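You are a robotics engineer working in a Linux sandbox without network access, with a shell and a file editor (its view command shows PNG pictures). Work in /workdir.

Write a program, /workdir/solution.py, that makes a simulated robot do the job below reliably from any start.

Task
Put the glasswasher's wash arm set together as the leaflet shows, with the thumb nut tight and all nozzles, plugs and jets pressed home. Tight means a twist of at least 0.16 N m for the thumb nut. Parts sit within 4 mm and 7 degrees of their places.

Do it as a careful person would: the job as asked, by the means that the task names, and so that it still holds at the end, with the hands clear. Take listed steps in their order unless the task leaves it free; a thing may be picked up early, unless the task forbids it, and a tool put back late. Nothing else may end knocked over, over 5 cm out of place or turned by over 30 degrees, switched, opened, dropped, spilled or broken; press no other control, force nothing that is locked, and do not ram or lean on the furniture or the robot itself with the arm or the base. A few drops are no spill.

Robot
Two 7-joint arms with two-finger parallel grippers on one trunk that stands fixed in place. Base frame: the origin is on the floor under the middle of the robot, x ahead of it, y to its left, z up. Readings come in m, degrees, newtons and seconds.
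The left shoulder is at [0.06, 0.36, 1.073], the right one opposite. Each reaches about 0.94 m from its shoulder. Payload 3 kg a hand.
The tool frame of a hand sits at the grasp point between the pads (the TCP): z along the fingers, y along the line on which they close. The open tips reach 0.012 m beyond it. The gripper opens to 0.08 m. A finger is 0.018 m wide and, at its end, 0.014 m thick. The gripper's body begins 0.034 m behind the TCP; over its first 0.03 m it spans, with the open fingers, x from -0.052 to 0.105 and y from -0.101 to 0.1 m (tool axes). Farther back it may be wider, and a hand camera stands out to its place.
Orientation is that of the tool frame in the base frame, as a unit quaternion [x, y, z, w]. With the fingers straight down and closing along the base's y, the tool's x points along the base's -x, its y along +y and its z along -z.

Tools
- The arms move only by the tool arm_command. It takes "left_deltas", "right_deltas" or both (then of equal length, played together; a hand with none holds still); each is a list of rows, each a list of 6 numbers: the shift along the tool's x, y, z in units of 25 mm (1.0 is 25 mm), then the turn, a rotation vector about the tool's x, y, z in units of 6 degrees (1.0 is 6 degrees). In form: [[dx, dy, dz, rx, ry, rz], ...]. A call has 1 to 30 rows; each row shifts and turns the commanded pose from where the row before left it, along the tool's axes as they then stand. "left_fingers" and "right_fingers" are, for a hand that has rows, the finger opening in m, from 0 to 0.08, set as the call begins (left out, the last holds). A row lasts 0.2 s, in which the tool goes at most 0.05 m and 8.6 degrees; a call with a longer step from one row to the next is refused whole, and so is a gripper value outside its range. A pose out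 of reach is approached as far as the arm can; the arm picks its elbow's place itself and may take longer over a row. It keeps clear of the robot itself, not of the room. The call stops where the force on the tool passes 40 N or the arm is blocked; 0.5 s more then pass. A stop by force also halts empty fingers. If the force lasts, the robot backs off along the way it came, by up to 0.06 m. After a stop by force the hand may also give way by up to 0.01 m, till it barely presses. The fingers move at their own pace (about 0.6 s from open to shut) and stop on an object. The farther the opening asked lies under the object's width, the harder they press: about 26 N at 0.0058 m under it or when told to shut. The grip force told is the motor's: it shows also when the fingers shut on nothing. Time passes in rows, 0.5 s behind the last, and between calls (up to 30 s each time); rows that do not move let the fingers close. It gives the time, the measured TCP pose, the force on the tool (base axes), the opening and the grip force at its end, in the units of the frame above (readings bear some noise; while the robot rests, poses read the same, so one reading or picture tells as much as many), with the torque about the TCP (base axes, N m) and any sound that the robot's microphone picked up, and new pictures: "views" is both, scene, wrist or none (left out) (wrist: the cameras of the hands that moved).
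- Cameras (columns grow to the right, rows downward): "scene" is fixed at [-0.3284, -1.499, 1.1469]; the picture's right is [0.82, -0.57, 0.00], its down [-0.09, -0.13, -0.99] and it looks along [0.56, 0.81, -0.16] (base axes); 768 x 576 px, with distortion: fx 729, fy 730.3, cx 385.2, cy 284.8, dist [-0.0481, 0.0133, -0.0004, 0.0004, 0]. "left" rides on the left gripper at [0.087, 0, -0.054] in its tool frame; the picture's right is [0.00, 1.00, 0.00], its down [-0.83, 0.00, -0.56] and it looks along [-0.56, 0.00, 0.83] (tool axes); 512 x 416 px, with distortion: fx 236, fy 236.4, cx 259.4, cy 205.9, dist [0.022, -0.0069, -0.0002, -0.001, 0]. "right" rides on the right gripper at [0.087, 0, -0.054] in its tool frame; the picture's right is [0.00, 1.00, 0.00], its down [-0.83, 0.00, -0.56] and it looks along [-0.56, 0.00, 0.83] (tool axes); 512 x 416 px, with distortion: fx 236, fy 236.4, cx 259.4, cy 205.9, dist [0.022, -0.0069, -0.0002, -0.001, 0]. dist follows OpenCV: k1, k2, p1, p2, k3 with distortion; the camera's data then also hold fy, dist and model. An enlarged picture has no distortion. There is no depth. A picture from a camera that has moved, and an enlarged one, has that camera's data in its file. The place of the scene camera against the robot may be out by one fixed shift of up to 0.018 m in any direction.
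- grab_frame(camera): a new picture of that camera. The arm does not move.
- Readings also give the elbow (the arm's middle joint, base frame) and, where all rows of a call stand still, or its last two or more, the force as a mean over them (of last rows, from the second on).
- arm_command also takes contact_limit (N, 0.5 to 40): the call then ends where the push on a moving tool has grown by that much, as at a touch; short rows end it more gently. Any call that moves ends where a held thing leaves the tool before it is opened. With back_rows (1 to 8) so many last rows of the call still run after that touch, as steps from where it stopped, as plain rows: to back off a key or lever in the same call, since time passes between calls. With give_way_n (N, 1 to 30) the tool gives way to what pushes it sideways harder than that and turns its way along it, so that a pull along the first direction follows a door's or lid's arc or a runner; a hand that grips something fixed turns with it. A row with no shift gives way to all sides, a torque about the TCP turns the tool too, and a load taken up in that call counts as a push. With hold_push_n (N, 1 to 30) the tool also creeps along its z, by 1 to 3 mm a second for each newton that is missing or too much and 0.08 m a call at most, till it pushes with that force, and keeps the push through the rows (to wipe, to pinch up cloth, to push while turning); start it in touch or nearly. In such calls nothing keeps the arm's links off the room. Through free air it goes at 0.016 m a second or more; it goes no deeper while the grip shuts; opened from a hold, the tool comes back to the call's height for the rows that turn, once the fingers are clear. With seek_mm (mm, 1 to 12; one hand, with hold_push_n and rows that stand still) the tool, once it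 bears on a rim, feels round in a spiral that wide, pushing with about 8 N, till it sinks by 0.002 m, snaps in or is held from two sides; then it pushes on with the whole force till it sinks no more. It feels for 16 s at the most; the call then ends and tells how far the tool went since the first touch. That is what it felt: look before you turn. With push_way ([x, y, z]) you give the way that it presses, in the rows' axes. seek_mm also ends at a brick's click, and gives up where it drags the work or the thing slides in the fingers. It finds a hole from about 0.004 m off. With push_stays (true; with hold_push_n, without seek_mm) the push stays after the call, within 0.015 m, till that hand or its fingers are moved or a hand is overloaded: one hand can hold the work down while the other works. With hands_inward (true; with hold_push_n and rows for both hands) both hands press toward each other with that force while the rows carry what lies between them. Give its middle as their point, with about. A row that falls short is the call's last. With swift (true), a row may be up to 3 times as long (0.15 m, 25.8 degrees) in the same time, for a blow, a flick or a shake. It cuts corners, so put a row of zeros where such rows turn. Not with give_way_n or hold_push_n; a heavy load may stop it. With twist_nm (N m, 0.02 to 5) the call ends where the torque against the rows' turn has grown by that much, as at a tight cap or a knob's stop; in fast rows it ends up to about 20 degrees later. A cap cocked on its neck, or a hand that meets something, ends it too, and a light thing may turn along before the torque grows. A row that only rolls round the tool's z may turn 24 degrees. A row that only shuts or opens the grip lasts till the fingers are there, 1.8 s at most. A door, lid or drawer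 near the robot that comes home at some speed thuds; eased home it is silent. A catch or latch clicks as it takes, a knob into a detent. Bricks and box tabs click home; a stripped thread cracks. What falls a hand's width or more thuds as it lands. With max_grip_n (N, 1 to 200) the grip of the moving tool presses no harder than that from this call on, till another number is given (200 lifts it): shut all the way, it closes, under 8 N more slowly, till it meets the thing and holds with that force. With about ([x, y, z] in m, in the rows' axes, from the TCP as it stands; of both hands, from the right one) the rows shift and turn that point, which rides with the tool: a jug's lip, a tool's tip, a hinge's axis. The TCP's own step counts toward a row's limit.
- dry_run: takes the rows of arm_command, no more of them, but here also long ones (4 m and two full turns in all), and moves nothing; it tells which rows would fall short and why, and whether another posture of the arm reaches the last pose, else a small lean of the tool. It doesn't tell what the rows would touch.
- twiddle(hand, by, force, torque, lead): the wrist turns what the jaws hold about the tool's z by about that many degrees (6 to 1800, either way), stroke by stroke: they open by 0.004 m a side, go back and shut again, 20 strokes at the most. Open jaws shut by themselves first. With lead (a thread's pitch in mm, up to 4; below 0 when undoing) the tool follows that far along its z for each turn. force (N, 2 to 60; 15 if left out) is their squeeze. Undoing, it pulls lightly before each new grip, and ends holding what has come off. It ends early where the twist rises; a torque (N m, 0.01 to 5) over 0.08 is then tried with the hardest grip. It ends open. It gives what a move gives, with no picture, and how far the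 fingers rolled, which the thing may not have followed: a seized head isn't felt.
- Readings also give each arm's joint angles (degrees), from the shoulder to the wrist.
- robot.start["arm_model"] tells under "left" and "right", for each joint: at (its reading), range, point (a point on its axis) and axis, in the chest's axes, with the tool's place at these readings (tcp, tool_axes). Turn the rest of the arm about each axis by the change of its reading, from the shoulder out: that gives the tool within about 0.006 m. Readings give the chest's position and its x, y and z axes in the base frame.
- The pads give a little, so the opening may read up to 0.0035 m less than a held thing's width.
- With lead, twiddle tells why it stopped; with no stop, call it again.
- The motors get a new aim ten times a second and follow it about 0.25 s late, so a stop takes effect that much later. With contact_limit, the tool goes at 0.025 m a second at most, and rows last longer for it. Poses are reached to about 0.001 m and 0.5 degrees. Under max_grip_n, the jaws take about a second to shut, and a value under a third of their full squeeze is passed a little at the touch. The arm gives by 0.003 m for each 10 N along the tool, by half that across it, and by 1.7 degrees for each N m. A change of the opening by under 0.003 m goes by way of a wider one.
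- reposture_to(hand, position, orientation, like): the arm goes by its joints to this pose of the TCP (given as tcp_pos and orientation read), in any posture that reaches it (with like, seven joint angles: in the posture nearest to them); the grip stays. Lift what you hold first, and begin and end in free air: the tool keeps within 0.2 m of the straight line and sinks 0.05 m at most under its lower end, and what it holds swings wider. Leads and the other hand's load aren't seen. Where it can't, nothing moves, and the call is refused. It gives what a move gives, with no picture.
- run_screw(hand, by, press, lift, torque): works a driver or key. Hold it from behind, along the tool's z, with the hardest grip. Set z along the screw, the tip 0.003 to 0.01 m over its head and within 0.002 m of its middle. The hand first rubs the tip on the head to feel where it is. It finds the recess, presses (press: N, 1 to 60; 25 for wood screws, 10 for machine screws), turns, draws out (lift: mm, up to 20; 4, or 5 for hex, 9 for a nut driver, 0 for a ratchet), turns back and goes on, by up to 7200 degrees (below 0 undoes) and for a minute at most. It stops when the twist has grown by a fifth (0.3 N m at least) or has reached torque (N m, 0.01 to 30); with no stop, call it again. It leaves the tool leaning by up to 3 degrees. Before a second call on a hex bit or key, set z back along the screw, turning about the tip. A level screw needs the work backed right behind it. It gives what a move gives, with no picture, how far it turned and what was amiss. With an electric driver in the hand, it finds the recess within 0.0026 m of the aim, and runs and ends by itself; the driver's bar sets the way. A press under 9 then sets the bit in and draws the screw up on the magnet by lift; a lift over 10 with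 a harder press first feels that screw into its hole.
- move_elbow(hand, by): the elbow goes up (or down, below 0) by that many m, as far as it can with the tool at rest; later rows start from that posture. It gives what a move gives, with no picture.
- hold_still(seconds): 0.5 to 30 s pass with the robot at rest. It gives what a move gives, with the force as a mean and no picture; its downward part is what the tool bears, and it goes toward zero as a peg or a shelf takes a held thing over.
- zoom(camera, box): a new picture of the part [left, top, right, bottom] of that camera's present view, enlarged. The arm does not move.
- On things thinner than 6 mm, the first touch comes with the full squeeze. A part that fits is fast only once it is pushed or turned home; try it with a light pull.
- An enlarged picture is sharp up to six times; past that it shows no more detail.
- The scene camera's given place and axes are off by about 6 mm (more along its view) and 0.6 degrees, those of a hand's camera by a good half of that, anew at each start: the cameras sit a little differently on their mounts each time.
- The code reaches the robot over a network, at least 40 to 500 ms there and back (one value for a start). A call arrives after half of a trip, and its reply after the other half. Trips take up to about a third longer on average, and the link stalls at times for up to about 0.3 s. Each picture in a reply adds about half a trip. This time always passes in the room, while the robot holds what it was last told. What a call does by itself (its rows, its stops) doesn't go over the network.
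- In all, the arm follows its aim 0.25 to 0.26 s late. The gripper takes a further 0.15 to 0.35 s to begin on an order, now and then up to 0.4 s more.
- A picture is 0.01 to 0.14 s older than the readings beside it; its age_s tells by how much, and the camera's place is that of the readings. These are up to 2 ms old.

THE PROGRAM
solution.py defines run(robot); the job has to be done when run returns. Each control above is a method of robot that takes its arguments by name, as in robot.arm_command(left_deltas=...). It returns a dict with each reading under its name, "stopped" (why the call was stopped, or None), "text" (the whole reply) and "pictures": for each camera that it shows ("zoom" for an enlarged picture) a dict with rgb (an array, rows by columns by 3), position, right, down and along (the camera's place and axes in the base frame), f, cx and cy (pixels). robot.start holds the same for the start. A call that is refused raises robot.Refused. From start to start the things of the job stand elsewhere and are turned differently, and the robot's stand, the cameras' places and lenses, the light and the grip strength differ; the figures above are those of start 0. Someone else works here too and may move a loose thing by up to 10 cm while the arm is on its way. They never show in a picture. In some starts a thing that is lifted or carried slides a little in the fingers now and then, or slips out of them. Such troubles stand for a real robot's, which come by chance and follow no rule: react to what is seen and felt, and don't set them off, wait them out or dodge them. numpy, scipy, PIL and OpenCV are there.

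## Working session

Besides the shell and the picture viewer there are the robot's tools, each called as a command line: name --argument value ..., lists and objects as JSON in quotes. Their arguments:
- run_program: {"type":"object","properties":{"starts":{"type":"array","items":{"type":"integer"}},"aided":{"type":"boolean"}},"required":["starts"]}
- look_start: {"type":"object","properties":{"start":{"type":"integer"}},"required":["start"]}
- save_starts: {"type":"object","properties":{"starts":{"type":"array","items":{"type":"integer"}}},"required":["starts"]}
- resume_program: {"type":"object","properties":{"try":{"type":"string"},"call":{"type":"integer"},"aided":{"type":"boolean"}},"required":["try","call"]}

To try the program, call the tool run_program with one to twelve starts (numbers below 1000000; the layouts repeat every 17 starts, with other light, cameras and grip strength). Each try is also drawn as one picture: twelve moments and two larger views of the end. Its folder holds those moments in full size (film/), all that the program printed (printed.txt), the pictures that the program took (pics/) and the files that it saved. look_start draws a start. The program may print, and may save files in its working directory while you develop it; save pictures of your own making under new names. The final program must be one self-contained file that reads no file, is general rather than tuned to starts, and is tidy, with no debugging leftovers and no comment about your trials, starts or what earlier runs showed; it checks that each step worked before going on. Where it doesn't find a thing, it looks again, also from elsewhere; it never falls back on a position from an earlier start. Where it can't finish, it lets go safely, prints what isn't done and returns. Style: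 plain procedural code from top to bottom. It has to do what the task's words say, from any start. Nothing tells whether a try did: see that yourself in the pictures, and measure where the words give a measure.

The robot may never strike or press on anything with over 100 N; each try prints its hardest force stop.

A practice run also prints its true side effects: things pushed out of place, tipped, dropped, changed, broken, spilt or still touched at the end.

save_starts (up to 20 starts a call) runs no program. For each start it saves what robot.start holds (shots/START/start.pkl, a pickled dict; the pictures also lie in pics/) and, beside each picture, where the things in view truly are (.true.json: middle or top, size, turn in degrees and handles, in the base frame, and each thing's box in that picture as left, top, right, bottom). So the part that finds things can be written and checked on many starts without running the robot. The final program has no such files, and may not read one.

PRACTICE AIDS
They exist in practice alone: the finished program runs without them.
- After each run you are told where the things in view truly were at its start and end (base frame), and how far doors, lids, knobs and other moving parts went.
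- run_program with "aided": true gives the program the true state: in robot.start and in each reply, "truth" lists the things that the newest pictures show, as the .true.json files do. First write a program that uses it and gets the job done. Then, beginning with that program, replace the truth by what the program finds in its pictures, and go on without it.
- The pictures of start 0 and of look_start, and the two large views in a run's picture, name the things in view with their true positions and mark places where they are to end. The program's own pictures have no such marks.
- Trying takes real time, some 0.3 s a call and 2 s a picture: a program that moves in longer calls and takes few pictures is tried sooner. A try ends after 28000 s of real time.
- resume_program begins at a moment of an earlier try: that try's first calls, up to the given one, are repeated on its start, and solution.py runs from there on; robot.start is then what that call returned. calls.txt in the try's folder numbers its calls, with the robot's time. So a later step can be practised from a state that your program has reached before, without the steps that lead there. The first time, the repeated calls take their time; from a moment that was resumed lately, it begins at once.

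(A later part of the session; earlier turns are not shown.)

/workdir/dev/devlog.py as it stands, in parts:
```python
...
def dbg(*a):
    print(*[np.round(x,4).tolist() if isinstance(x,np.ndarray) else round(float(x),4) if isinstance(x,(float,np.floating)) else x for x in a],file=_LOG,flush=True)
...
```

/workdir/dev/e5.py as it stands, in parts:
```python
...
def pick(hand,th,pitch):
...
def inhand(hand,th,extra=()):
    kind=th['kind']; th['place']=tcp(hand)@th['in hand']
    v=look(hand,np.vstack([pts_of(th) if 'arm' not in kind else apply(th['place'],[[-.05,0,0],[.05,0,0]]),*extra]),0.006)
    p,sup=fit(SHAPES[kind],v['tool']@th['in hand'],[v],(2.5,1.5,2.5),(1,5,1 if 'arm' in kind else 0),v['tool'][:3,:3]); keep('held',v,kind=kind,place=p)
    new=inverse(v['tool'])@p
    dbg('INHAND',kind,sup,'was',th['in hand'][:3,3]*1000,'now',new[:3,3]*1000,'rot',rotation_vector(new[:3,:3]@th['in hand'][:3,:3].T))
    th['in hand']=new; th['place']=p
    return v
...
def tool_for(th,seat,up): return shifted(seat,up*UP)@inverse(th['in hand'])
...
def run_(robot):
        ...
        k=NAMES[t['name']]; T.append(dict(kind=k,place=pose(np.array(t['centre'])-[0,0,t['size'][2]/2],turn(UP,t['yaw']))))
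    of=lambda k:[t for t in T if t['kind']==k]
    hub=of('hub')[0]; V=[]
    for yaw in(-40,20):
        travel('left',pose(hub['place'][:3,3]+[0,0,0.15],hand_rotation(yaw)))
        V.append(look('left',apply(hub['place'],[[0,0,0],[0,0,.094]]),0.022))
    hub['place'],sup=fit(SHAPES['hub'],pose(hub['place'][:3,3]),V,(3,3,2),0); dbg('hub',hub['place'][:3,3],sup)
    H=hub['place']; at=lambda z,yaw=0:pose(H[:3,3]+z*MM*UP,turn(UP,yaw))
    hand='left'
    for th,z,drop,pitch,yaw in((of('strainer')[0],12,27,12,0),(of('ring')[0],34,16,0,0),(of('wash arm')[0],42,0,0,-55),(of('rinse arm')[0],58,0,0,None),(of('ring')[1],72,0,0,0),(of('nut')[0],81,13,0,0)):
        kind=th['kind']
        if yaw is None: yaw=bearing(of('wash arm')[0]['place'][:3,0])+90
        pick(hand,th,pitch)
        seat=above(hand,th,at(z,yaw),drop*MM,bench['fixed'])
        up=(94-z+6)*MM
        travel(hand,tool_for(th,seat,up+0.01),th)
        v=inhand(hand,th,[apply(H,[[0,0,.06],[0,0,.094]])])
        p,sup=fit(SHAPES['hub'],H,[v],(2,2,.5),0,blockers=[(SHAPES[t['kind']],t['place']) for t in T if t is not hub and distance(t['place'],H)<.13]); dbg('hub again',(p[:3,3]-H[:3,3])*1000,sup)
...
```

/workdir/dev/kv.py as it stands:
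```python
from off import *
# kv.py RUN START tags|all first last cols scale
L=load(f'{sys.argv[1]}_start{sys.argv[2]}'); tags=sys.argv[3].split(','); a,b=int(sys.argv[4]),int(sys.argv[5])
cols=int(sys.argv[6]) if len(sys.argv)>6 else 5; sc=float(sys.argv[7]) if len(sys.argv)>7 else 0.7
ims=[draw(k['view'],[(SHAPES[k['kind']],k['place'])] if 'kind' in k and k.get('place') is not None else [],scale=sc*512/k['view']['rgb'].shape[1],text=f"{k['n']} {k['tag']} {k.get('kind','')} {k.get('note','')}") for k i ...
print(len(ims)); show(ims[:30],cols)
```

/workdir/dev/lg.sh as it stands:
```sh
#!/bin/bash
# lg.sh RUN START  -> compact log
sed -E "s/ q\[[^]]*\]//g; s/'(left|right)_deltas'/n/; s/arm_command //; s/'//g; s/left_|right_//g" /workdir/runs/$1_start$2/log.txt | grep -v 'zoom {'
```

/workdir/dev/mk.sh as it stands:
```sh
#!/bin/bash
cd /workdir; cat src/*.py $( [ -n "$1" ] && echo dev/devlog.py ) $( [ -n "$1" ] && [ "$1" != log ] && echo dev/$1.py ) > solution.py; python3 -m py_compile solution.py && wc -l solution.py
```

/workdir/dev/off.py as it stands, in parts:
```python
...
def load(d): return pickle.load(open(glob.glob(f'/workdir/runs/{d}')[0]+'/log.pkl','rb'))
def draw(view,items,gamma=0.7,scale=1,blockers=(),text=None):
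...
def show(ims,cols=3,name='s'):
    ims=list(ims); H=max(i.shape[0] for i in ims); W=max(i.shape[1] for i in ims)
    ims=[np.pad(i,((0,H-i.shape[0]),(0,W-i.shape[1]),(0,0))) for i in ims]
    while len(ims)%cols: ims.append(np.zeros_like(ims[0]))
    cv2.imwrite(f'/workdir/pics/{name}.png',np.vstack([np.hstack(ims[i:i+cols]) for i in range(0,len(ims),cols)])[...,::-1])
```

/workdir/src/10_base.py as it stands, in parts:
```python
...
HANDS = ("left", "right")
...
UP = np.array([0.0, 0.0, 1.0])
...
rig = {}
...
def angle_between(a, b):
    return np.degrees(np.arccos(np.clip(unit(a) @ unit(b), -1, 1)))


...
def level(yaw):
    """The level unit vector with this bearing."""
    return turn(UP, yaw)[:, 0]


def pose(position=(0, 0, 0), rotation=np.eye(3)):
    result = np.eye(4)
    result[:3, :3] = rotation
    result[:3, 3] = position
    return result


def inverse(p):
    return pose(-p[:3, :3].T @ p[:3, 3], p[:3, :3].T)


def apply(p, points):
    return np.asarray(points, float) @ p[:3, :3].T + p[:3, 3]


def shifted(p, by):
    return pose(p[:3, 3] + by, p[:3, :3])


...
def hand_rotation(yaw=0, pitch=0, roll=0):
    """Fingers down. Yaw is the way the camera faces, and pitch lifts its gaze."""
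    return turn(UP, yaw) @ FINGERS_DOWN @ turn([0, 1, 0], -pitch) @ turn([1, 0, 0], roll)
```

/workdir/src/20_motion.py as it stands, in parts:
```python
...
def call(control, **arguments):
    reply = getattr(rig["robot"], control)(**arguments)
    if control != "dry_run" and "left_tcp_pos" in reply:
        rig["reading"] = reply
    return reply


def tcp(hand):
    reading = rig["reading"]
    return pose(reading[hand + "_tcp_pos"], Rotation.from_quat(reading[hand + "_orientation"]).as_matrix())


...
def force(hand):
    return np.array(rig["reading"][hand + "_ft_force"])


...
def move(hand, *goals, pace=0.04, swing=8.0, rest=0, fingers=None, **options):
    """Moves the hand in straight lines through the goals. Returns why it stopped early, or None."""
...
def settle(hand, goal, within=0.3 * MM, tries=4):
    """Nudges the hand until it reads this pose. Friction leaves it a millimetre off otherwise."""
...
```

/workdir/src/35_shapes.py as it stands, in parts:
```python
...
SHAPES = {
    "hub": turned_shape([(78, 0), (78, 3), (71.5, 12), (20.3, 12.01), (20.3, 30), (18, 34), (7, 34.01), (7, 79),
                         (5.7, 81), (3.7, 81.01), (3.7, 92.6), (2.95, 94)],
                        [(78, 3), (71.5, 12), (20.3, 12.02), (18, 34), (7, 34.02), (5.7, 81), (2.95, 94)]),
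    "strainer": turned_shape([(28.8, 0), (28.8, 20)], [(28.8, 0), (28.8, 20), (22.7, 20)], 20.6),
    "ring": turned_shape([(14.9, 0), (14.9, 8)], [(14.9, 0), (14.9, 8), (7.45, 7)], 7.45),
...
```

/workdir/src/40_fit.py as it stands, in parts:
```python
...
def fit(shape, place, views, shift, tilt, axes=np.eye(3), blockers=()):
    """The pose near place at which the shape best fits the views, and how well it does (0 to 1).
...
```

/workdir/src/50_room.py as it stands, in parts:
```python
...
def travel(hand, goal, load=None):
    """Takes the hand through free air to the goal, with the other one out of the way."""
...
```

```bash
cd /workdir && dev/lg.sh 008 0 | grep -v -E '^  #[0-9]+ t=[0-9.]+ \{n: [0-9]+(, fingers: [0-9.]+)?\} .*g[0-9.]+ $' | grep -v -E '^(fit|err|INHAND)|max_grip|contact_limit: 5' | cut -c1-400; cd dev; python3 kv.py 008 0 side,hole 0 300 7 0.55
```

```text
  #1 t=231.8 hold_still {seconds: 0.5} | l p[0.6639, -0.0555, 0.9331] F[0.3, -0.6, 0.2] T[-0.02, -0.01, 0.0] w0.0429 g0.1| r p[0.3285, -0.4711, 1.069] F[-0.6, 0.1, 0.1] T[0.0, -0.01, -0.03] w0.0801 g0.0 
  #4 grab_frame {camera: left}
  #8 grab_frame {camera: right}
PICK nozzle 0.25 90
MOUNT nozzle 0.3629 270
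arm again [0.5579, 0.2531, 0.438] [-0.045, -0.0051, -0.3268] 0.9819
   off [-0.2164, 0.6635, 31.1674]
   off [0.2836, -0.7365, 22.1674]
   off [0.1354, -0.3342, 16.6673]
   off [0.4354, 0.2658, 13.0673]
   off [-0.0187, -0.1462, 3.5417] [1.2, -1.4, 1.5]
   depth [-0.009, -0.3616, -1.3061] [0.1, 0.7, 2.6] False
   depth [-0.709, 0.1384, -2.4061] [0.8, -0.1, 3.3] False
   depth [-0.209, -0.1616, -3.2061] [0.6, -1.2, 4.6] False
   depth [0.391, -0.0616, -4.5061] [1.0, -1.9, 5.6] False
   depth [0.891, -0.3616, -5.9061] [1.6, -1.7, 7.4] False
   depth [1.391, -0.3616, -7.9061] [1.4, -0.8, 7.3] False
  #39 t=288.1 {n: 3} | r p[0.7188, -0.1357, 0.8202] F[2.1, -2.0, 7.0] T[-0.02, -0.05, -0.01] w0.0 g21.1  heard: snap
   depth [1.491, -0.3616, -9.3061] [2.1, -2.0, 7.0] True
[stopped, text, time_s, tcp_pos, orientation, ft_force, mean force, torque, grip_width, finger_force, joint angles, elbow, tcp_pos, orientation, ft_force, mean force, torque, grip_width, finger_force, joint angles, elbow, "right joints allow a turn about the tools z of", chest position, chest axes, heard, pictures]
DONE nozzle [-0.9657, 0.409, -1.2781] [-0.2123, -0.1394, -0.0] 0.7318
arm again [0.0769, 0.8139, 0.2048] [-0.0362, -0.0055, -0.7483] 0.9955
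PICK plug 0.1736 75
MOUNT plug 0.4768 270
arm again [-0.1326, 0.5972, -0.0689] [0.0419, 0.0184, 0.2485] 0.9212
   off [0.0326, -0.3059, 32.7308]
   off [0.3231, -0.002, 22.2151]
   off [0.2163, -0.1531, 17.7143]
   off [0.3231, -0.002, 12.6151]
   off [-0.3111, -0.4851, 2.5209] [1.4, -1.6, 0.7]
   depth [0.2098, 0.1615, -1.4291] [-0.5, -0.2, 3.2] False
   depth [0.9098, -0.0385, -3.1291] [0.3, -2.4, 3.9] False
   depth [1.0098, -0.0385, -4.0291] [1.7, -1.0, 4.5] False
   depth [1.4098, -0.0385, -5.4291] [1.3, -2.4, 5.1] False
   depth [2.4098, -0.4385, -6.7291] [1.6, -3.6, 6.6] False
   depth [2.7098, -1.1385, -8.5291] [3.1, -3.7, 9.0] False
   depth [2.7098, -1.2385, -10.6291] [3.9, -3.9, 8.2] False
  #74 t=337.4 {n: 3} | r p[0.737, -0.1632, 0.8146] F[3.4, -4.6, 10.0] T[-0.08, -0.08, -0.02] w0.0 g20.4  heard: snap
   depth [3.1098, -1.2385, -12.2291] [3.4, -4.6, 10.0] True
[stopped, text, time_s, tcp_pos, orientation, ft_force, mean force, torque, grip_width, finger_force, joint angles, elbow, tcp_pos, orientation, ft_force, mean force, torque, grip_width, finger_force, joint angles, elbow, "right joints allow a turn about the tools z of", chest position, chest axes, heard, pictures]
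DONE plug [0.2126, 0.5095, -0.4175] [-0.1194, -0.0493, -0.0] 0.85
arm again [-0.1263, 0.6204, -0.1073] [0.0598, 0.0373, 0.1742] 0.8736
PICK jet 0.0003 0
MOUNT jet 1.7702 0
arm again [0.1449, 0.5929, 0.2126] [-0.0813, 0.0819, -0.6051] 0.9684
   off [0.218, -1.2964, 31.2806]
   off [-0.217, 0.983, 20.3702]
   off [0.553, -0.5325, 15.89]
   off [0.0734, 0.0733, 12.677]
   off [-0.1364, -0.3518, 3.9514] [-0.4, 0.0, 2.2]
  #97 t=369.9 {n: 1, fingers: 0.0201} | r p[0.5693, -0.1146, 0.829] F[0.3, -0.6, 0.4] T[0.02, -0.03, 0.0] w0.0204 g0.1  heard: thud
   depth [0.5543, -0.2102, -2.7263] [-0.2, 0.6, -0.1] False
   depth [0.3543, -0.0102, -3.9263] [-0.2, 0.2, 0.2] False
   depth [0.2543, -0.1102, -6.0263] [0.5, -0.4, 0.3] False
   depth [0.4543, -0.1102, -8.1263] [0.2, 0.5, 0.7] False
   depth [0.4543, -0.1102, -10.2263] [0.1, -0.6, -0.7] False
   depth [0.3543, 0.0898, -12.1263] [-0.1, 1.0, -0.7] False
   depth [0.4543, -0.1102, -14.2263] [0.2, 0.2, -0.7] False
   depth [-0.0457, -0.8102, -16.0263] [0.2, -0.1, -0.1] False
   depth [0.2543, 0.2898, -18.4263] [-0.6, -0.2, -0.4] False
   depth [0.1543, 0.2898, -20.2263] [-1.3, 0.4, 0.6] False
   depth [-0.6457, 0.8898, -22.0263] [-0.5, -0.3, 0.3] False
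   depth [-0.4457, 0.9898, -22.7263] [0.3, 0.1, 1.6] False
   depth [-0.4457, 1.0898, -23.7263] [-1.4, -1.0, 3.7] False
   depth [-0.5457, 0.6898, -24.4263] [-1.4, -0.4, 7.2] False
   depth [-0.4457, 0.9898, -25.1263] [-3.1, -1.8, 9.7] False
   depth [-0.2457, 0.6898, -25.8263] [-4.6, -2.1, 11.9] False
   depth [0.2543, 0.3898, -28.6263] [-8.3, -2.5, 24.1] False
[stopped, text, time_s, tcp_pos, orientation, ft_force, mean force, torque, grip_width, finger_force, joint angles, elbow, tcp_pos, orientation, ft_force, mean force, torque, grip_width, finger_force, joint angles, elbow, "right joints allow a turn about the tools z of", chest position, chest axes, pictures]
DONE jet [-0.2807, -0.148, -1.8477] [0.0305, -0.0255, -0.0] 0.1565
arm again [0.5718, 0.3267, 0.281] [-0.0537, 0.1005, -1.6344] 0.9553
PICK plug 7.7101 15
MOUNT plug 0.3523 0
arm again [-0.0219, 0.4168, 0.2825] [0.0418, 0.0127, 1.2402] 0.9674
   off [-1.4592, 0.3508, 31.8444]
   off [0.3513, -0.9109, 22.6442]
   off [0.5764, 0.7278, 16.352]
   off [0.5408, -0.7492, 12.8444]
   off [-1.3014, -0.8863, 2.7651] [0.3, -2.0, 0.3]
   depth [-1.3999, -0.8806, -1.541] [2.4, -2.8, 0.8] False
   depth [-0.5999, -0.2806, -3.441] [2.1, -2.2, 3.5] False
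   depth [-0.5999, -0.2806, -4.441] [1.7, -2.8, 4.0] False
   depth [-0.2999, -0.2806, -5.541] [1.6, -2.7, 5.6] False
   depth [0.3001, 0.0194, -7.141] [0.5, -2.0, 5.8] False
   depth [0.2001, -0.0806, -7.741] [1.6, -2.9, 7.6] False
  #148 t=443.7 {n: 3} | r p[0.5887, 0.0534, 0.8065] F[1.9, -1.8, 6.4] T[-0.08, -0.03, 0.0] w0.0208 g25.7  heard: snap
   depth [0.1001, -0.1806, -11.041] [1.9, -1.8, 6.4] True
[stopped, text, time_s, tcp_pos, orientation, ft_force, mean force, torque, grip_width, finger_force, joint angles, elbow, tcp_pos, orientation, ft_force, mean force, torque, grip_width, finger_force, joint angles, elbow, "right joints allow a turn about the tools z of", chest position, chest axes, heard, pictures]
DONE plug [-0.3789, -0.5489, -0.7674] [0.1527, -0.0329, 0.0] 0.7838
arm again [-0.0318, 0.4061, 0.2455] [0.0328, 0.0128, 0.4545] 0.9224
PICK nozzle 1.8384 90
MOUNT nozzle 1.0137 240
arm again [-0.2419, 0.7286, 0.2725] [-0.029, -0.0159, 0.1248] 0.9169
   off [-1.3333, -0.5521, 32.1625]
   off [-0.8357, -0.2767, 21.7625]
   off [0.9932, 0.4132, 16.96]
   off [0.9779, -0.9078, 12.3625]
   off [0.9711, -0.6154, 3.2976] [0.7, -2.0, 1.1]
   depth [0.4485, -0.823, -0.9028] [1.2, -1.9, 2.2] False
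   depth [0.5485, -0.623, -2.3028] [2.0, -2.5, 3.6] False
   depth [1.0485, -0.323, -3.7028] [2.3, -3.2, 3.6] False
   depth [0.3485, -0.323, -4.5028] [2.2, -0.6, 4.6] False
   depth [0.1485, 0.077, -6.9028] [1.6, -2.4, 4.9] False
  #177 t=485.8 {n: 3} | r p[0.6062, 0.0267, 0.8075] F[0.3, -1.6, 6.0] T[-0.01, -0.04, -0.03] w0.0136 g25.9  heard: snap
   depth [0.1485, -0.223, -8.7028] [0.3, -1.6, 6.0] True
[stopped, text, time_s, tcp_pos, orientation, ft_force, mean force, torque, grip_width, finger_force, joint angles, elbow, tcp_pos, orientation, ft_force, mean force, torque, grip_width, finger_force, joint angles, elbow, "right joints allow a turn about the tools z of", chest position, chest axes, heard, pictures]
DONE nozzle [-0.5556, -0.3097, -0.9426] [0.0137, 0.0148, -0.0] 0.7398
arm again [-0.1141, 0.7797, 0.2238] [-0.0434, -0.017, 0.4621] 0.9841
PICK nozzle 0.1111 60
MOUNT nozzle 0.8985 270
arm again [0.1961, 1.2019, 0.079] [-0.0818, -0.012, 0.1386] 0.9624
   off [0.9901, -0.136, 32.97]
   off [0.1477, -1.1872, 21.1808]
   off [1.292, 0.7899, 16.4786]
   off [-0.1034, 0.4995, 13.4788]
   off [-0.4529, -0.9058, 4.4384] [-0.3, 0.2, 3.1]
  #201 t=520.7 {n: 9, hold_push_n: 14} | r p[0.7027, -0.1108, 0.8103] F[-0.9, -0.9, 10.9] T[0.02, 0.05, 0.0] w0.0138 g26.3  heard: snap
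   held [1.8808, 0.548, -6.3584] [-0.9, -0.9, 10.9]
[stopped, text, time_s, tcp_pos, orientation, ft_force, mean force, torque, grip_width, finger_force, joint angles, elbow, tcp_pos, orientation, ft_force, mean force, torque, grip_width, finger_force, joint angles, elbow, "right joints allow a turn about the tools z of", chest position, chest axes, heard, pictures]
DONE nozzle [-0.7619, -0.9313, -1.1831] [0.0886, -0.0587, -0.0] 0.7734
arm again [0.1729, 0.8724, 0.077] [-0.0683, -0.0181, -1.0912] 0.986
  #211 t=536.3 twiddle {hand: right, by: 90, force: 20, torque: 0.2, lead: 1.25} | r p[0.6592, -0.0539, 0.849] F[0.2, 0.0, -0.8] T[0.01, -0.01, 0.0] w0.0 g20.4 the jaws are shut, and hold nothing fingers rolled: 0.0 strokes: 0 stopped: the jaws are shut, and hold nothing
24
```

View /workdir/pics/s.png

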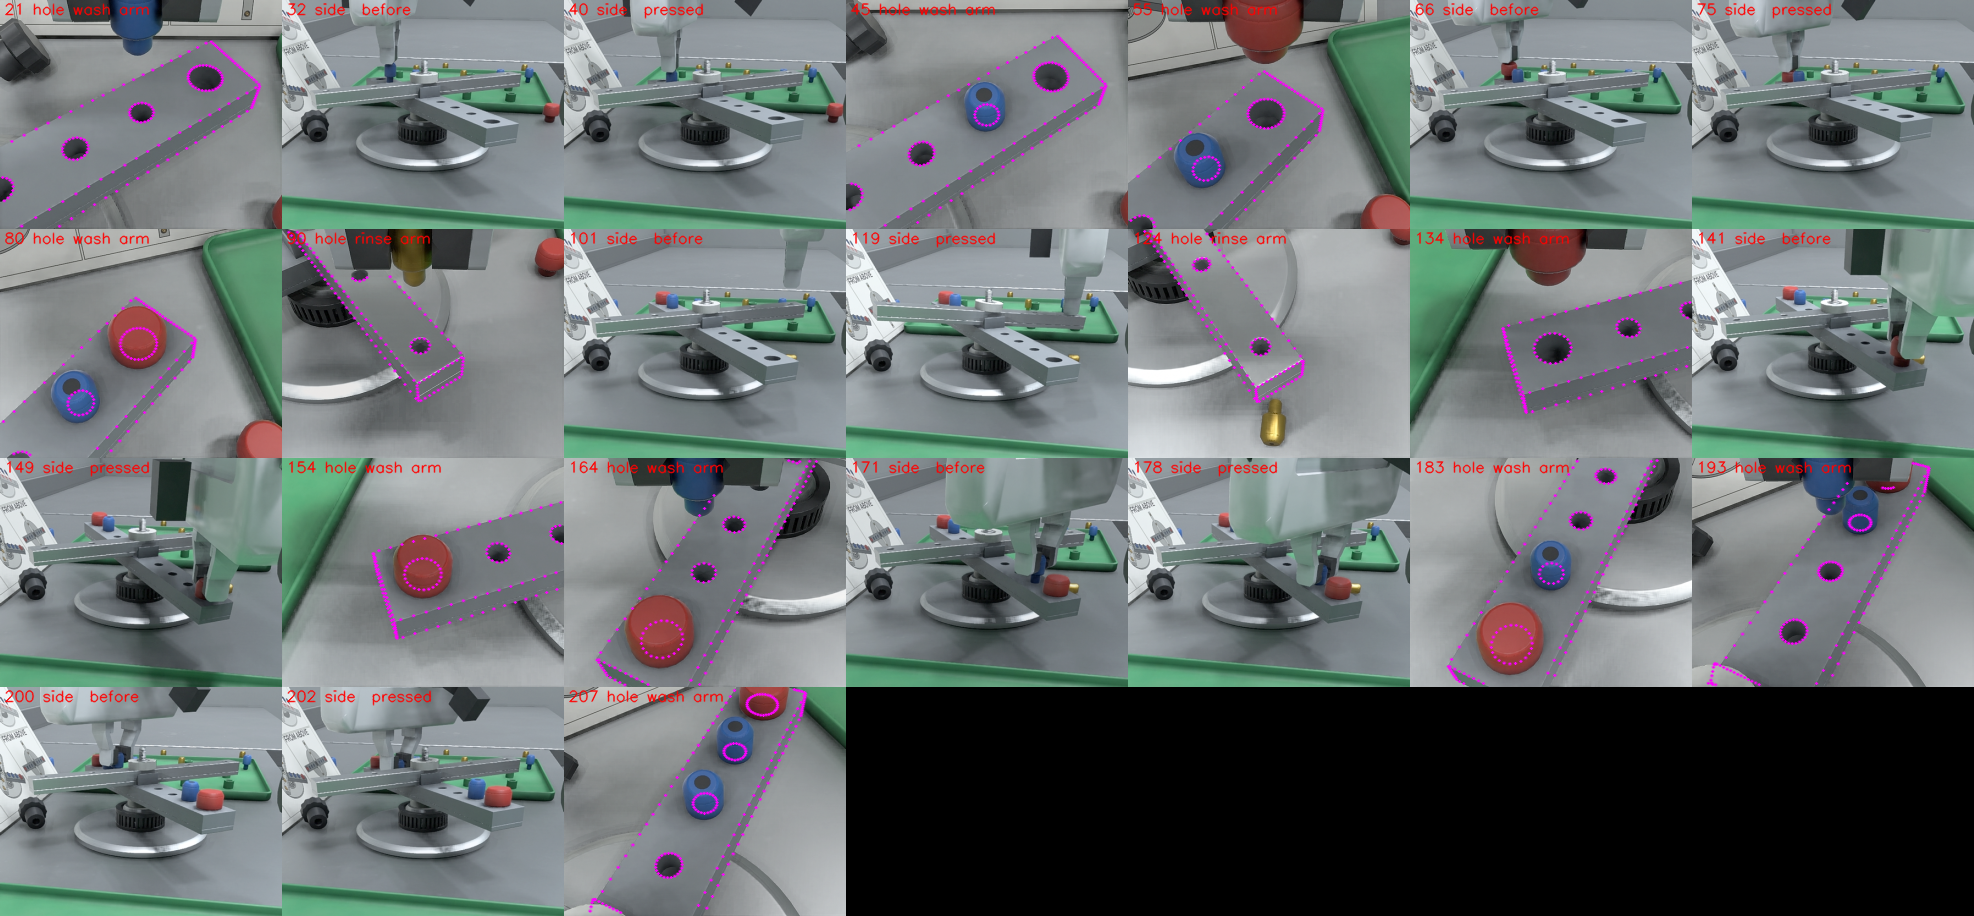

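```bash
cd /workdir/dev && cat > t.py <<'E'
from off import *
L=load('008_start0'); K=L['keep']; ims=[]
for i,k in enumerate(K):
    if k['tag']=='held' and K[i-1]['tag']=='hole':
        a=K[i-1]; v=dict(k['view']); 
        p,s=fit(SHAPES[a['kind']],a['place'],[v],(1,1,.3),(.1,.1,1),blockers=[(SHAPES[k['kind']],k['place'])])
        holes=apply(p,[[x,0,z] for x,_,z in SHAPES[a['kind']]['rims']]); h0=apply(a['place'],[[x,0,z] for x,_,z in SHAPES[a['kind']]['rims']]); j=np.linalg.norm(holes-k['place'][:3,3],axis=1).argmin()
        R=v['tool'][:3,:3]
        print(k['n'],k['kind'],s,R.T@(k['place'][:3,3]-h0[j])*1000,R.T@(k['place'][:3,3]-holes[j])*1000,(inverse(v['tool'])@k['place'])[:3,3]*1000,angle_between(k['place'][:3,2],UP))
        ims.append(draw(v,[(SHAPES[k['kind']],k['place']),(SHAPES[a['kind']],a['place'])],text=str(k['n'])))
show(ims,3)
E
python3 t.py; cd ..; dev/lg.sh 008 0 | grep -A16 'MOUNT jet' | cut -c1-200; ls runs/008_start0 runs/008_start0/film; head -c 600 runs/008_start0/calls.txt
```

```text
26 nozzle 0.9642539620399475 [-0.396  0.488 -2.955] [-0.345  0.235 -2.874] [ 0.273  0.062 26.251] 0.1530348018574347
60 plug 0.8883170485496521 [-0.085  0.06  -2.664] [ 0.43   0.041 -2.506] [ 1.954  0.155 25.737] 0.11678730309290661
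95 jet 0.8988469243049622 [ 0.034  0.522 -3.31 ] [ 0.275  0.743 -3.286] [-2.339 -0.375 22.797] 0.19768966671772598
139 plug 0.8850877285003662 [-0.071 -0.609 -3.075] [-0.104 -0.659 -2.974] [-0.836  0.38  26.167] 0.42798754540251815
169 nozzle 0.864804208278656 [-0.823 -0.199 -2.063] [-0.811 -0.195 -2.048] [ 0.244  0.1   24.985] 0.40711795533058226
198 nozzle 0.9685608744621277 [ 0.645  0.678 -3.468] [ 0.863  0.536 -3.409] [ 1.41  -0.493 25.461] 0.43463572854697535
MOUNT jet 1.7702 0
  #89 t=360.2 {n: 10} | r p[0.5695, -0.1144, 0.8691] F[0.0, -0.3, 0.3] T[0.01, -0.04, -0.02] w0.0114 g26.2 
arm again [0.1449, 0.5929, 0.2126] [-0.0813, 0.0819, -0.6051] 0.9684
  #91 t=362.2 {n: 2} | r p[0.5699, -0.1159, 0.8573] F[-0.7, 0.4, -0.6] T[0.02, 0.02, -0.01] w0.0114 g25.5 
   off [0.218, -1.2964, 31.2806]
  #92 t=363.6 {n: 2} | r p[0.5696, -0.1135, 0.8464] F[0.9, -0.2, 0.1] T[-0.03, 0.01, 0.0] w0.0114 g25.9 
   off [-0.217, 0.983, 20.3702]
  #93 t=364.8 {n: 2} | r p[0.5701, -0.115, 0.8419] F[-0.3, 0.0, 0.3] T[0.01, 0.02, 0.02] w0.0114 g26.4 
   off [0.553, -0.5325, 15.89]
  #94 t=366.1 {n: 2} | r p[0.5698, -0.1145, 0.8387] F[-0.6, 0.4, 0.4] T[0.02, 0.0, 0.02] w0.0114 g25.7 
   off [0.0734, 0.0733, 12.677]
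INHAND jet 0.8892 was [-2.0255, -0.3584, 22.5617] now [-2.3389, -0.3755, 22.7969] rot [0.1066, 0.1102, -0.0001]
  #96 t=368.4 {n: 3} | r p[0.5691, -0.1148, 0.8302] F[-0.4, 0.0, 2.2] T[-0.04, 0.02, 0.03] w0.0114 g26.0 
   off [-0.1364, -0.3518, 3.9514] [-0.4, 0.0, 2.2]
  #97 t=369.9 {n: 1, fingers: 0.0201} | r p[0.5693, -0.1146, 0.829] F[0.3, -0.6, 0.4] T[0.02, -0.03, 0.0] w0.0204 g0.1  heard: thud
  #98 t=371.1 {n: 1} | r p[0.5716, -0.1145, 0.8489] F[-0.9, 0.6, -0.1] T[-0.02, 0.02, -0.02] w0.0204 g0.0 
  #99 t=372.6 {n: 1, fingers: 0.0} | r p[0.5716, -0.1146, 0.8487] F[0.4, 0.2, 0.0] T[0.0, 0.0, 0.02] w0.0 g18.7 
runs/008_start0:
calls.txt
film
film.png
log.pkl
log.txt
pics
printed.txt
solution.py

runs/008_start0/film:
00_0s.png
01_26s.png
02_49s.png
03_75s.png
04_100s.png
05_127s.png
06_161s.png
07_223s.png
08_281s.png
09_350s.png
10_435s.png
11_538s.png
1 1.3 s hold_still
2 4.4 s arm_command
3 6.8 s arm_command
4 7.0 s grab_frame
5 7.6 s zoom
6 8.2 s zoom
7 9.1 s grab_frame
8 9.7 s zoom
9 10.2 s zoom
10 12.9 s arm_command
11 16.6 s arm_command
12 17.0 s zoom
13 19.9 s arm_command
14 20.1 s zoom
15 22.5 s arm_command
16 25.8 s arm_command
17 26.0 s zoom
18 27.5 s arm_command
19 29.4 s arm_command
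20 31.4 s arm_command
21 33.0 s arm_command
22 33.3 s zoom
23 37.1 s arm_command
24 37.3 s zoom
25 39.1 s arm_command
26 40.4 s arm_command
27 41.7 s arm_command
28 43.0 s arm_command
29 44.0 s arm_command
30 47.8 s arm_command
31 49.3 s arm_command
3
```

View /workdir/pics/s.png

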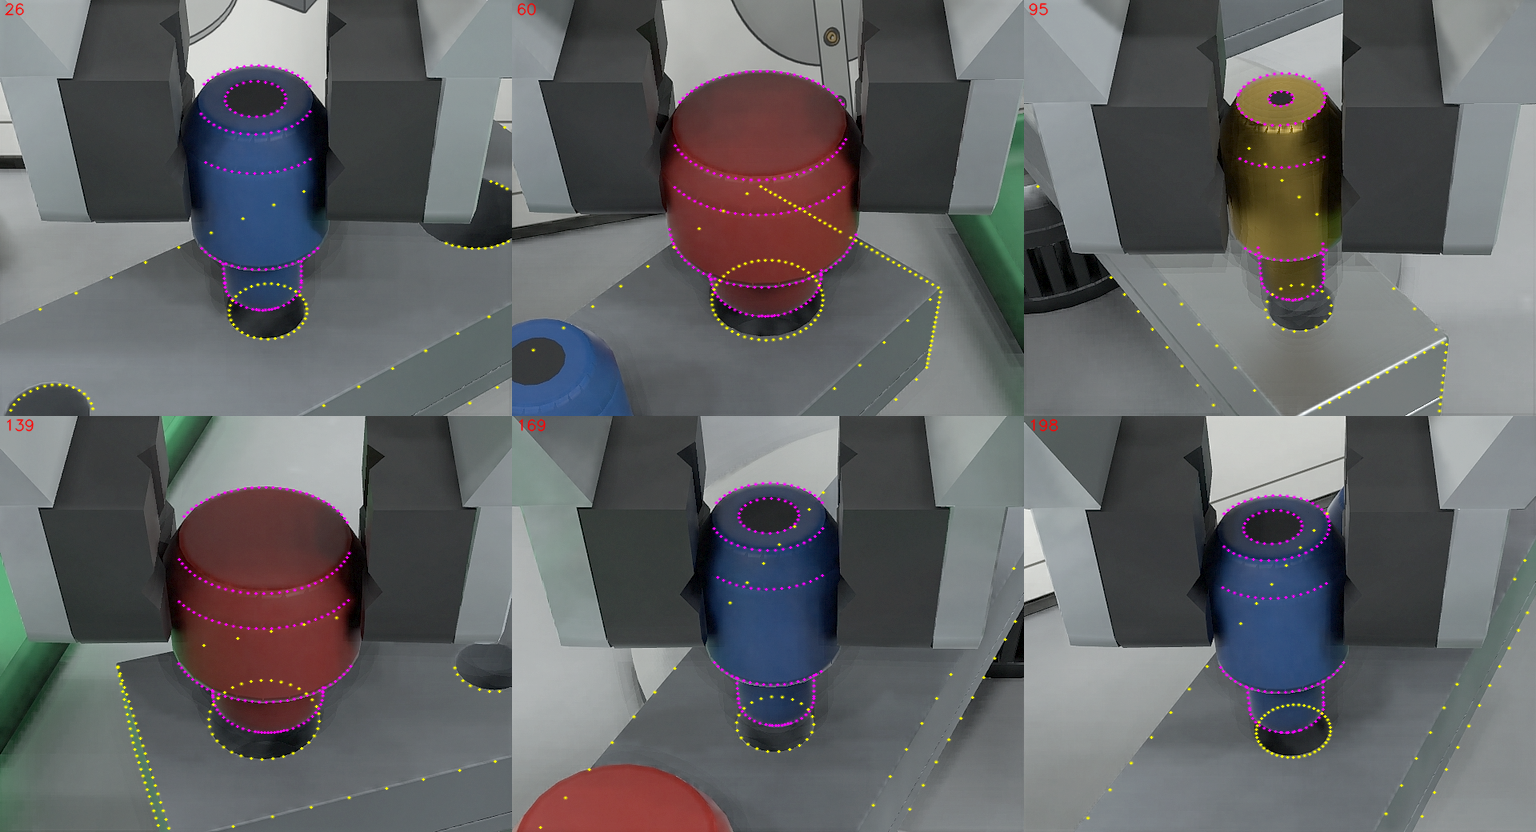

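```bash
cd /workdir
python3 - <<'E'
s=open('/workdir/dev/e5.py').read()
s=s[:s.index("    hand='left'\n")]+'''    hand='left'; rng=np.random.default_rng(int(rig['mount']['left'][0,3]*1e7))
    H[2,3]=.74
    for rep in range(3):
      for mode in('g0','g.5','g1','slow0','slow.5'):
        h=HANDS[rep%2]
        g=pose([rng.uniform(.5,.7),rng.uniform(-.1,.1),0.89],hand_rotation(rng.uniform(-60,60)))
        travel(h,shifted(g,[*rng.normal(size=2)*.03,.03])); move(h,shifted(g,.02*UP),rest=1); E=[]
        for i in range(5):
            e=tcp(h)[:3,3]-rig['aim'][h][:3,3] if i==0 else tcp(h)[:3,3]-last[:3,3]
            E.append(e*1000)
            gain=float(mode.lstrip('gslow') or 0)
            if i: rig['aim'][h]=shifted(rig['aim'][h],gain*e*[1,1,0])
            last=shifted(g,(.012-.004*i)*UP)
            move(h,last,rest=1,**({'contact_limit':10} if 'slow' in mode else {}))
        dbg('ACC',mode,np.round(E,1).tolist())
    th=of('nut')[0]; pick(hand,th,0)
    for off in(0,0.001,0.002,0.003):
        R=hand_rotation(60)@th['in hand'][:3,:3]; seat=pose(H[:3,3]+[0,0,.094]+level(60+90)*off,R)
        travel(hand,tool_for(th,seat,0.02),th); move(hand,tool_for(th,seat,0.008),rest=1); settle(hand,tool_for(th,seat,0.004),tries=2)
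        inhand(hand,th,[apply(H,[[0,0,.08]])])
        def rel(n): dbg('NUT',off,n,((tcp(hand)@th['in hand'])[:3,3]-H[:3,3]-[0,0,.094])*1000,force(hand),rig['reading'][hand+'_torque'],rig['reading'].get('heard'))
        move(hand,tool_for(th,seat,-0.008),contact_limit=3,rest=1); rel('touch')
        about=[float(x) for x in th['in hand'][:3,3]]
        call('arm_command',left_deltas=[[0]*6]*4,hold_push_n=4); rel('push')
        call('arm_command',left_deltas=[[0,0,0,0,0,2.5]]*15,hold_push_n=4,about=about); rel('rolled')
        call('arm_command',left_deltas=[[0,0,-.12,0,0,0]],contact_limit=4); rel('pulled')
        call('arm_command',left_deltas=[[0,0,0,0,0,-2.5]]*17,about=about); rel('back')
        rig['aim'][hand]=tcp(hand); move(hand,shifted(tcp(hand),.02*UP),contact_limit=6); rel('up')
        if tcp(hand)[2,3]<.87: break
'''
open('/workdir/dev/e7.py','w').write(s)
E
dev/mk.sh e7
```

```text
814 solution.py
```

run_program --starts '[0,17,34]' --aided true

```text
start 0: the program ran to its end; ended at 268 s after 162 calls; force stops 0; side effects: arms nut is still touched; picture: runs/009_start0/film.png
truly, at the start (base frame, m): spindle hub middle [0.661, -0.055, 0.787], turned 34.0 degrees; intake strainer middle [0.855, 0.247, 0.75], turned 2.0 degrees; bearing ring middle [0.626, 0.432, 0.744], turned -178.0 degrees; bearing ring middle [0.474, 0.189, 0.744], turned 14.0 degrees; wash arm middle [0.571, 0.384, 0.767], turned -100.0 degrees; rinse arm middle [0.522, -0.036, 0.747], turned -89.0 degrees; thumb nut middle [0.754, 0.288, 0.758], turned 165.0 degrees; wash nozzle middle [0.6, -0.196, 0.752], turned -45.0 degrees; wash nozzle middle [0.548, -0.371, 0.756], turned 87.0 degrees; wash nozzle middle [0.565, -0.405, 0.756],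 turned -89.0 degrees; wash nozzle middle [0.875, -0.356, 0.752], turned 99.0 degrees; wash nozzle middle [0.511, -0.428, 0.756], turned -43.0 degrees; wash nozzle middle [0.718, -0.371, 0.756], turned -43.0 degrees; flushing plug middle [0.693, -0.206, 0.751], turned -31.0 degrees; flushing plug middle [0.499, -0.188, 0.751], turned -36.0 degrees; rinse jet middle [0.727, -0.435, 0.755], turned 135.0 degrees
truly, at the end (base frame, m): spindle hub middle [0.661, -0.055, 0.787], turned 33.0 degrees; intake strainer middle [0.855, 0.247, 0.75], turned 2.0 degrees; bearing ring middle [0.626, 0.432, 0.744], turned -178.0 degrees; bearing ring middle [0.474, 0.189, 0.744], turned 14.0 degrees; wash arm middle [0.571, 0.384, 0.767], turned -100.0 degrees; rinse arm middle [0.522, -0.036, 0.747], turned -89.0 degrees; thumb nut middle [0.66, -0.054, 0.846], turned -103.0 degrees; wash nozzle middle [0.6, -0.196, 0.752], turned -45.0 degrees; wash nozzle middle [0.548, -0.371, 0.756], turned 87.0 degrees; wash nozzle middle [0.565, -0.405, 0.756], turned -89.0 degrees; wash nozzle middle [0.875, -0.356, 0.752], turned 99.0 degrees; wash nozzle middle [0.511, -0.428, 0.756], turned -43.0 degrees; wash nozzle middle [0.718, -0.371, 0.756], turned -43.0 degrees; flushing plug middle [0.693, -0.206, 0.751], turned -31.0 degrees; flushing plug middle [0.499, -0.188, 0.751], turned -36.0 degrees; rinse jet middle [0.727, -0.435, 0.755], turned 135.0 degrees

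start 17: the program ran to its end; ended at 255 s after 162 calls; force stops 0; side effects: arms nut is still touched; picture: runs/009_start17/film.png
truly, at the start (base frame, m): spindle hub middle [0.661, -0.055, 0.787], turned 34.0 degrees; intake strainer middle [0.855, 0.247, 0.75], turned 2.0 degrees; bearing ring middle [0.626, 0.432, 0.744], turned -178.0 degrees; bearing ring middle [0.474, 0.189, 0.744], turned 14.0 degrees; wash arm middle [0.571, 0.384, 0.767], turned -100.0 degrees; rinse arm middle [0.522, -0.036, 0.747], turned -89.0 degrees; thumb nut middle [0.754, 0.288, 0.758], turned 165.0 degrees; wash nozzle middle [0.6, -0.196, 0.752], turned -45.0 degrees; wash nozzle middle [0.548, -0.371, 0.756], turned 87.0 degrees; wash nozzle middle [0.565, -0.405, 0.756], turned -89.0 degrees; wash nozzle middle [0.875, -0.356, 0.752], turned 99.0 degrees; wash nozzle middle [0.511, -0.428, 0.756], turned -43.0 degrees; wash nozzle middle [0.718, -0.371, 0.756], turned -43.0 degrees; flushing plug middle [0.693, -0.206, 0.751], turned -31.0 degrees; flushing plug middle [0.499, -0.188, 0.751], turned -36.0 degrees; rinse jet middle [0.727, -0.435, 0.755], turned 135.0 degrees
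truly, at the end (base frame, m): spindle hub middle [0.661, -0.055, 0.787], turned 33.0 degrees; intake strainer middle [0.855, 0.247, 0.75], turned 2.0 degrees; bearing ring middle [0.626, 0.432, 0.744], turned -178.0 degrees; bearing ring middle [0.474, 0.189, 0.744], turned 14.0 degrees; wash arm middle [0.571, 0.384, 0.767], turned -100.0 degrees; rinse arm middle [0.522, -0.036, 0.747], turned -89.0 degrees; thumb nut middle [0.661, -0.054, 0.844], turned -104.0 degrees; wash nozzle middle [0.6, -0.196, 0.752], turned -45.0 degrees; wash nozzle middle [0.548, -0.371, 0.756], turned 87.0 degrees; wash nozzle middle [0.565, -0.405, 0.756], turned -89.0 degrees; wash nozzle middle [0.875, -0.356, 0.752], turned 99.0 degrees; wash nozzle middle [0.511, -0.428, 0.756], turned -43.0 degrees; wash nozzle middle [0.718, -0.371, 0.756], turned -43.0 degrees; flushing plug middle [0.693, -0.206, 0.751], turned -31.0 degrees; flushing plug middle [0.499, -0.188, 0.751], turned -36.0 degrees; rinse jet middle [0.727, -0.435, 0.755], turned 135.0 degrees

start 34: the program ran to its end; ended at 175 s after 140 calls; force stops 0; side effects: none; picture: runs/009_start34/film.png
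truly, at the start (base frame, m): spindle hub middle [0.661, -0.055, 0.787], turned 34.0 degrees; intake strainer middle [0.855, 0.247, 0.75], turned 2.0 degrees; bearing ring middle [0.626, 0.432, 0.744], turned -178.0 degrees; bearing ring middle [0.474, 0.189, 0.744], turned 14.0 degrees; wash arm middle [0.571, 0.384, 0.767], turned -100.0 degrees; rinse arm middle [0.522, -0.036, 0.747], turned -89.0 degrees; thumb nut middle [0.754, 0.288, 0.758], turned 165.0 degrees; wash nozzle middle [0.6, -0.196, 0.752], turned -45.0 degrees; wash nozzle middle [0.548, -0.371, 0.756], turned 87.0 degrees; wash nozzle middle [0.565, -0.405, 0.756], turned -89.0 degrees; wash nozzle middle [0.875, -0.356, 0.752], turned 99.0 degrees; wash nozzle middle [0.511, -0.428, 0.756], turned -43.0 degrees; wash nozzle middle [0.718, -0.371, 0.756], turned -43.0 degrees; flushing plug middle [0.693, -0.206, 0.751], turned -31.0 degrees; flushing plug middle [0.499, -0.188, 0.751], turned -36.0 degrees; rinse jet middle [0.727, -0.435, 0.755], turned 135.0 degrees
truly, at the end (base frame, m): spindle hub middle [0.661, -0.055, 0.787], turned 34.0 degrees; intake strainer middle [0.855, 0.247, 0.75], turned 2.0 degrees; bearing ring middle [0.626, 0.432, 0.744], turned -178.0 degrees; bearing ring middle [0.474, 0.189, 0.744], turned 14.0 degrees; wash arm middle [0.571, 0.384, 0.767], turned -100.0 degrees; rinse arm middle [0.522, -0.036, 0.747], turned -89.0 degrees; thumb nut middle [0.788, 0.233, 0.758], turned 162.0 degrees; wash nozzle middle [0.6, -0.196, 0.752], turned -45.0 degrees; wash nozzle middle [0.548, -0.371, 0.756], turned 87.0 degrees; wash nozzle middle [0.565, -0.405, 0.756], turned -89.0 degrees; wash nozzle middle [0.875, -0.356, 0.752], turned 99.0 degrees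; wash nozzle middle [0.511, -0.428, 0.756], turned -43.0 degrees; wash nozzle middle [0.718, -0.371, 0.756], turned -43.0 degrees; flushing plug middle [0.693, -0.206, 0.751], turned -31.0 degrees; flushing plug middle [0.499, -0.188, 0.751], turned -36.0 degrees; rinse jet middle [0.727, -0.435, 0.755], turned 135.0 degrees
```

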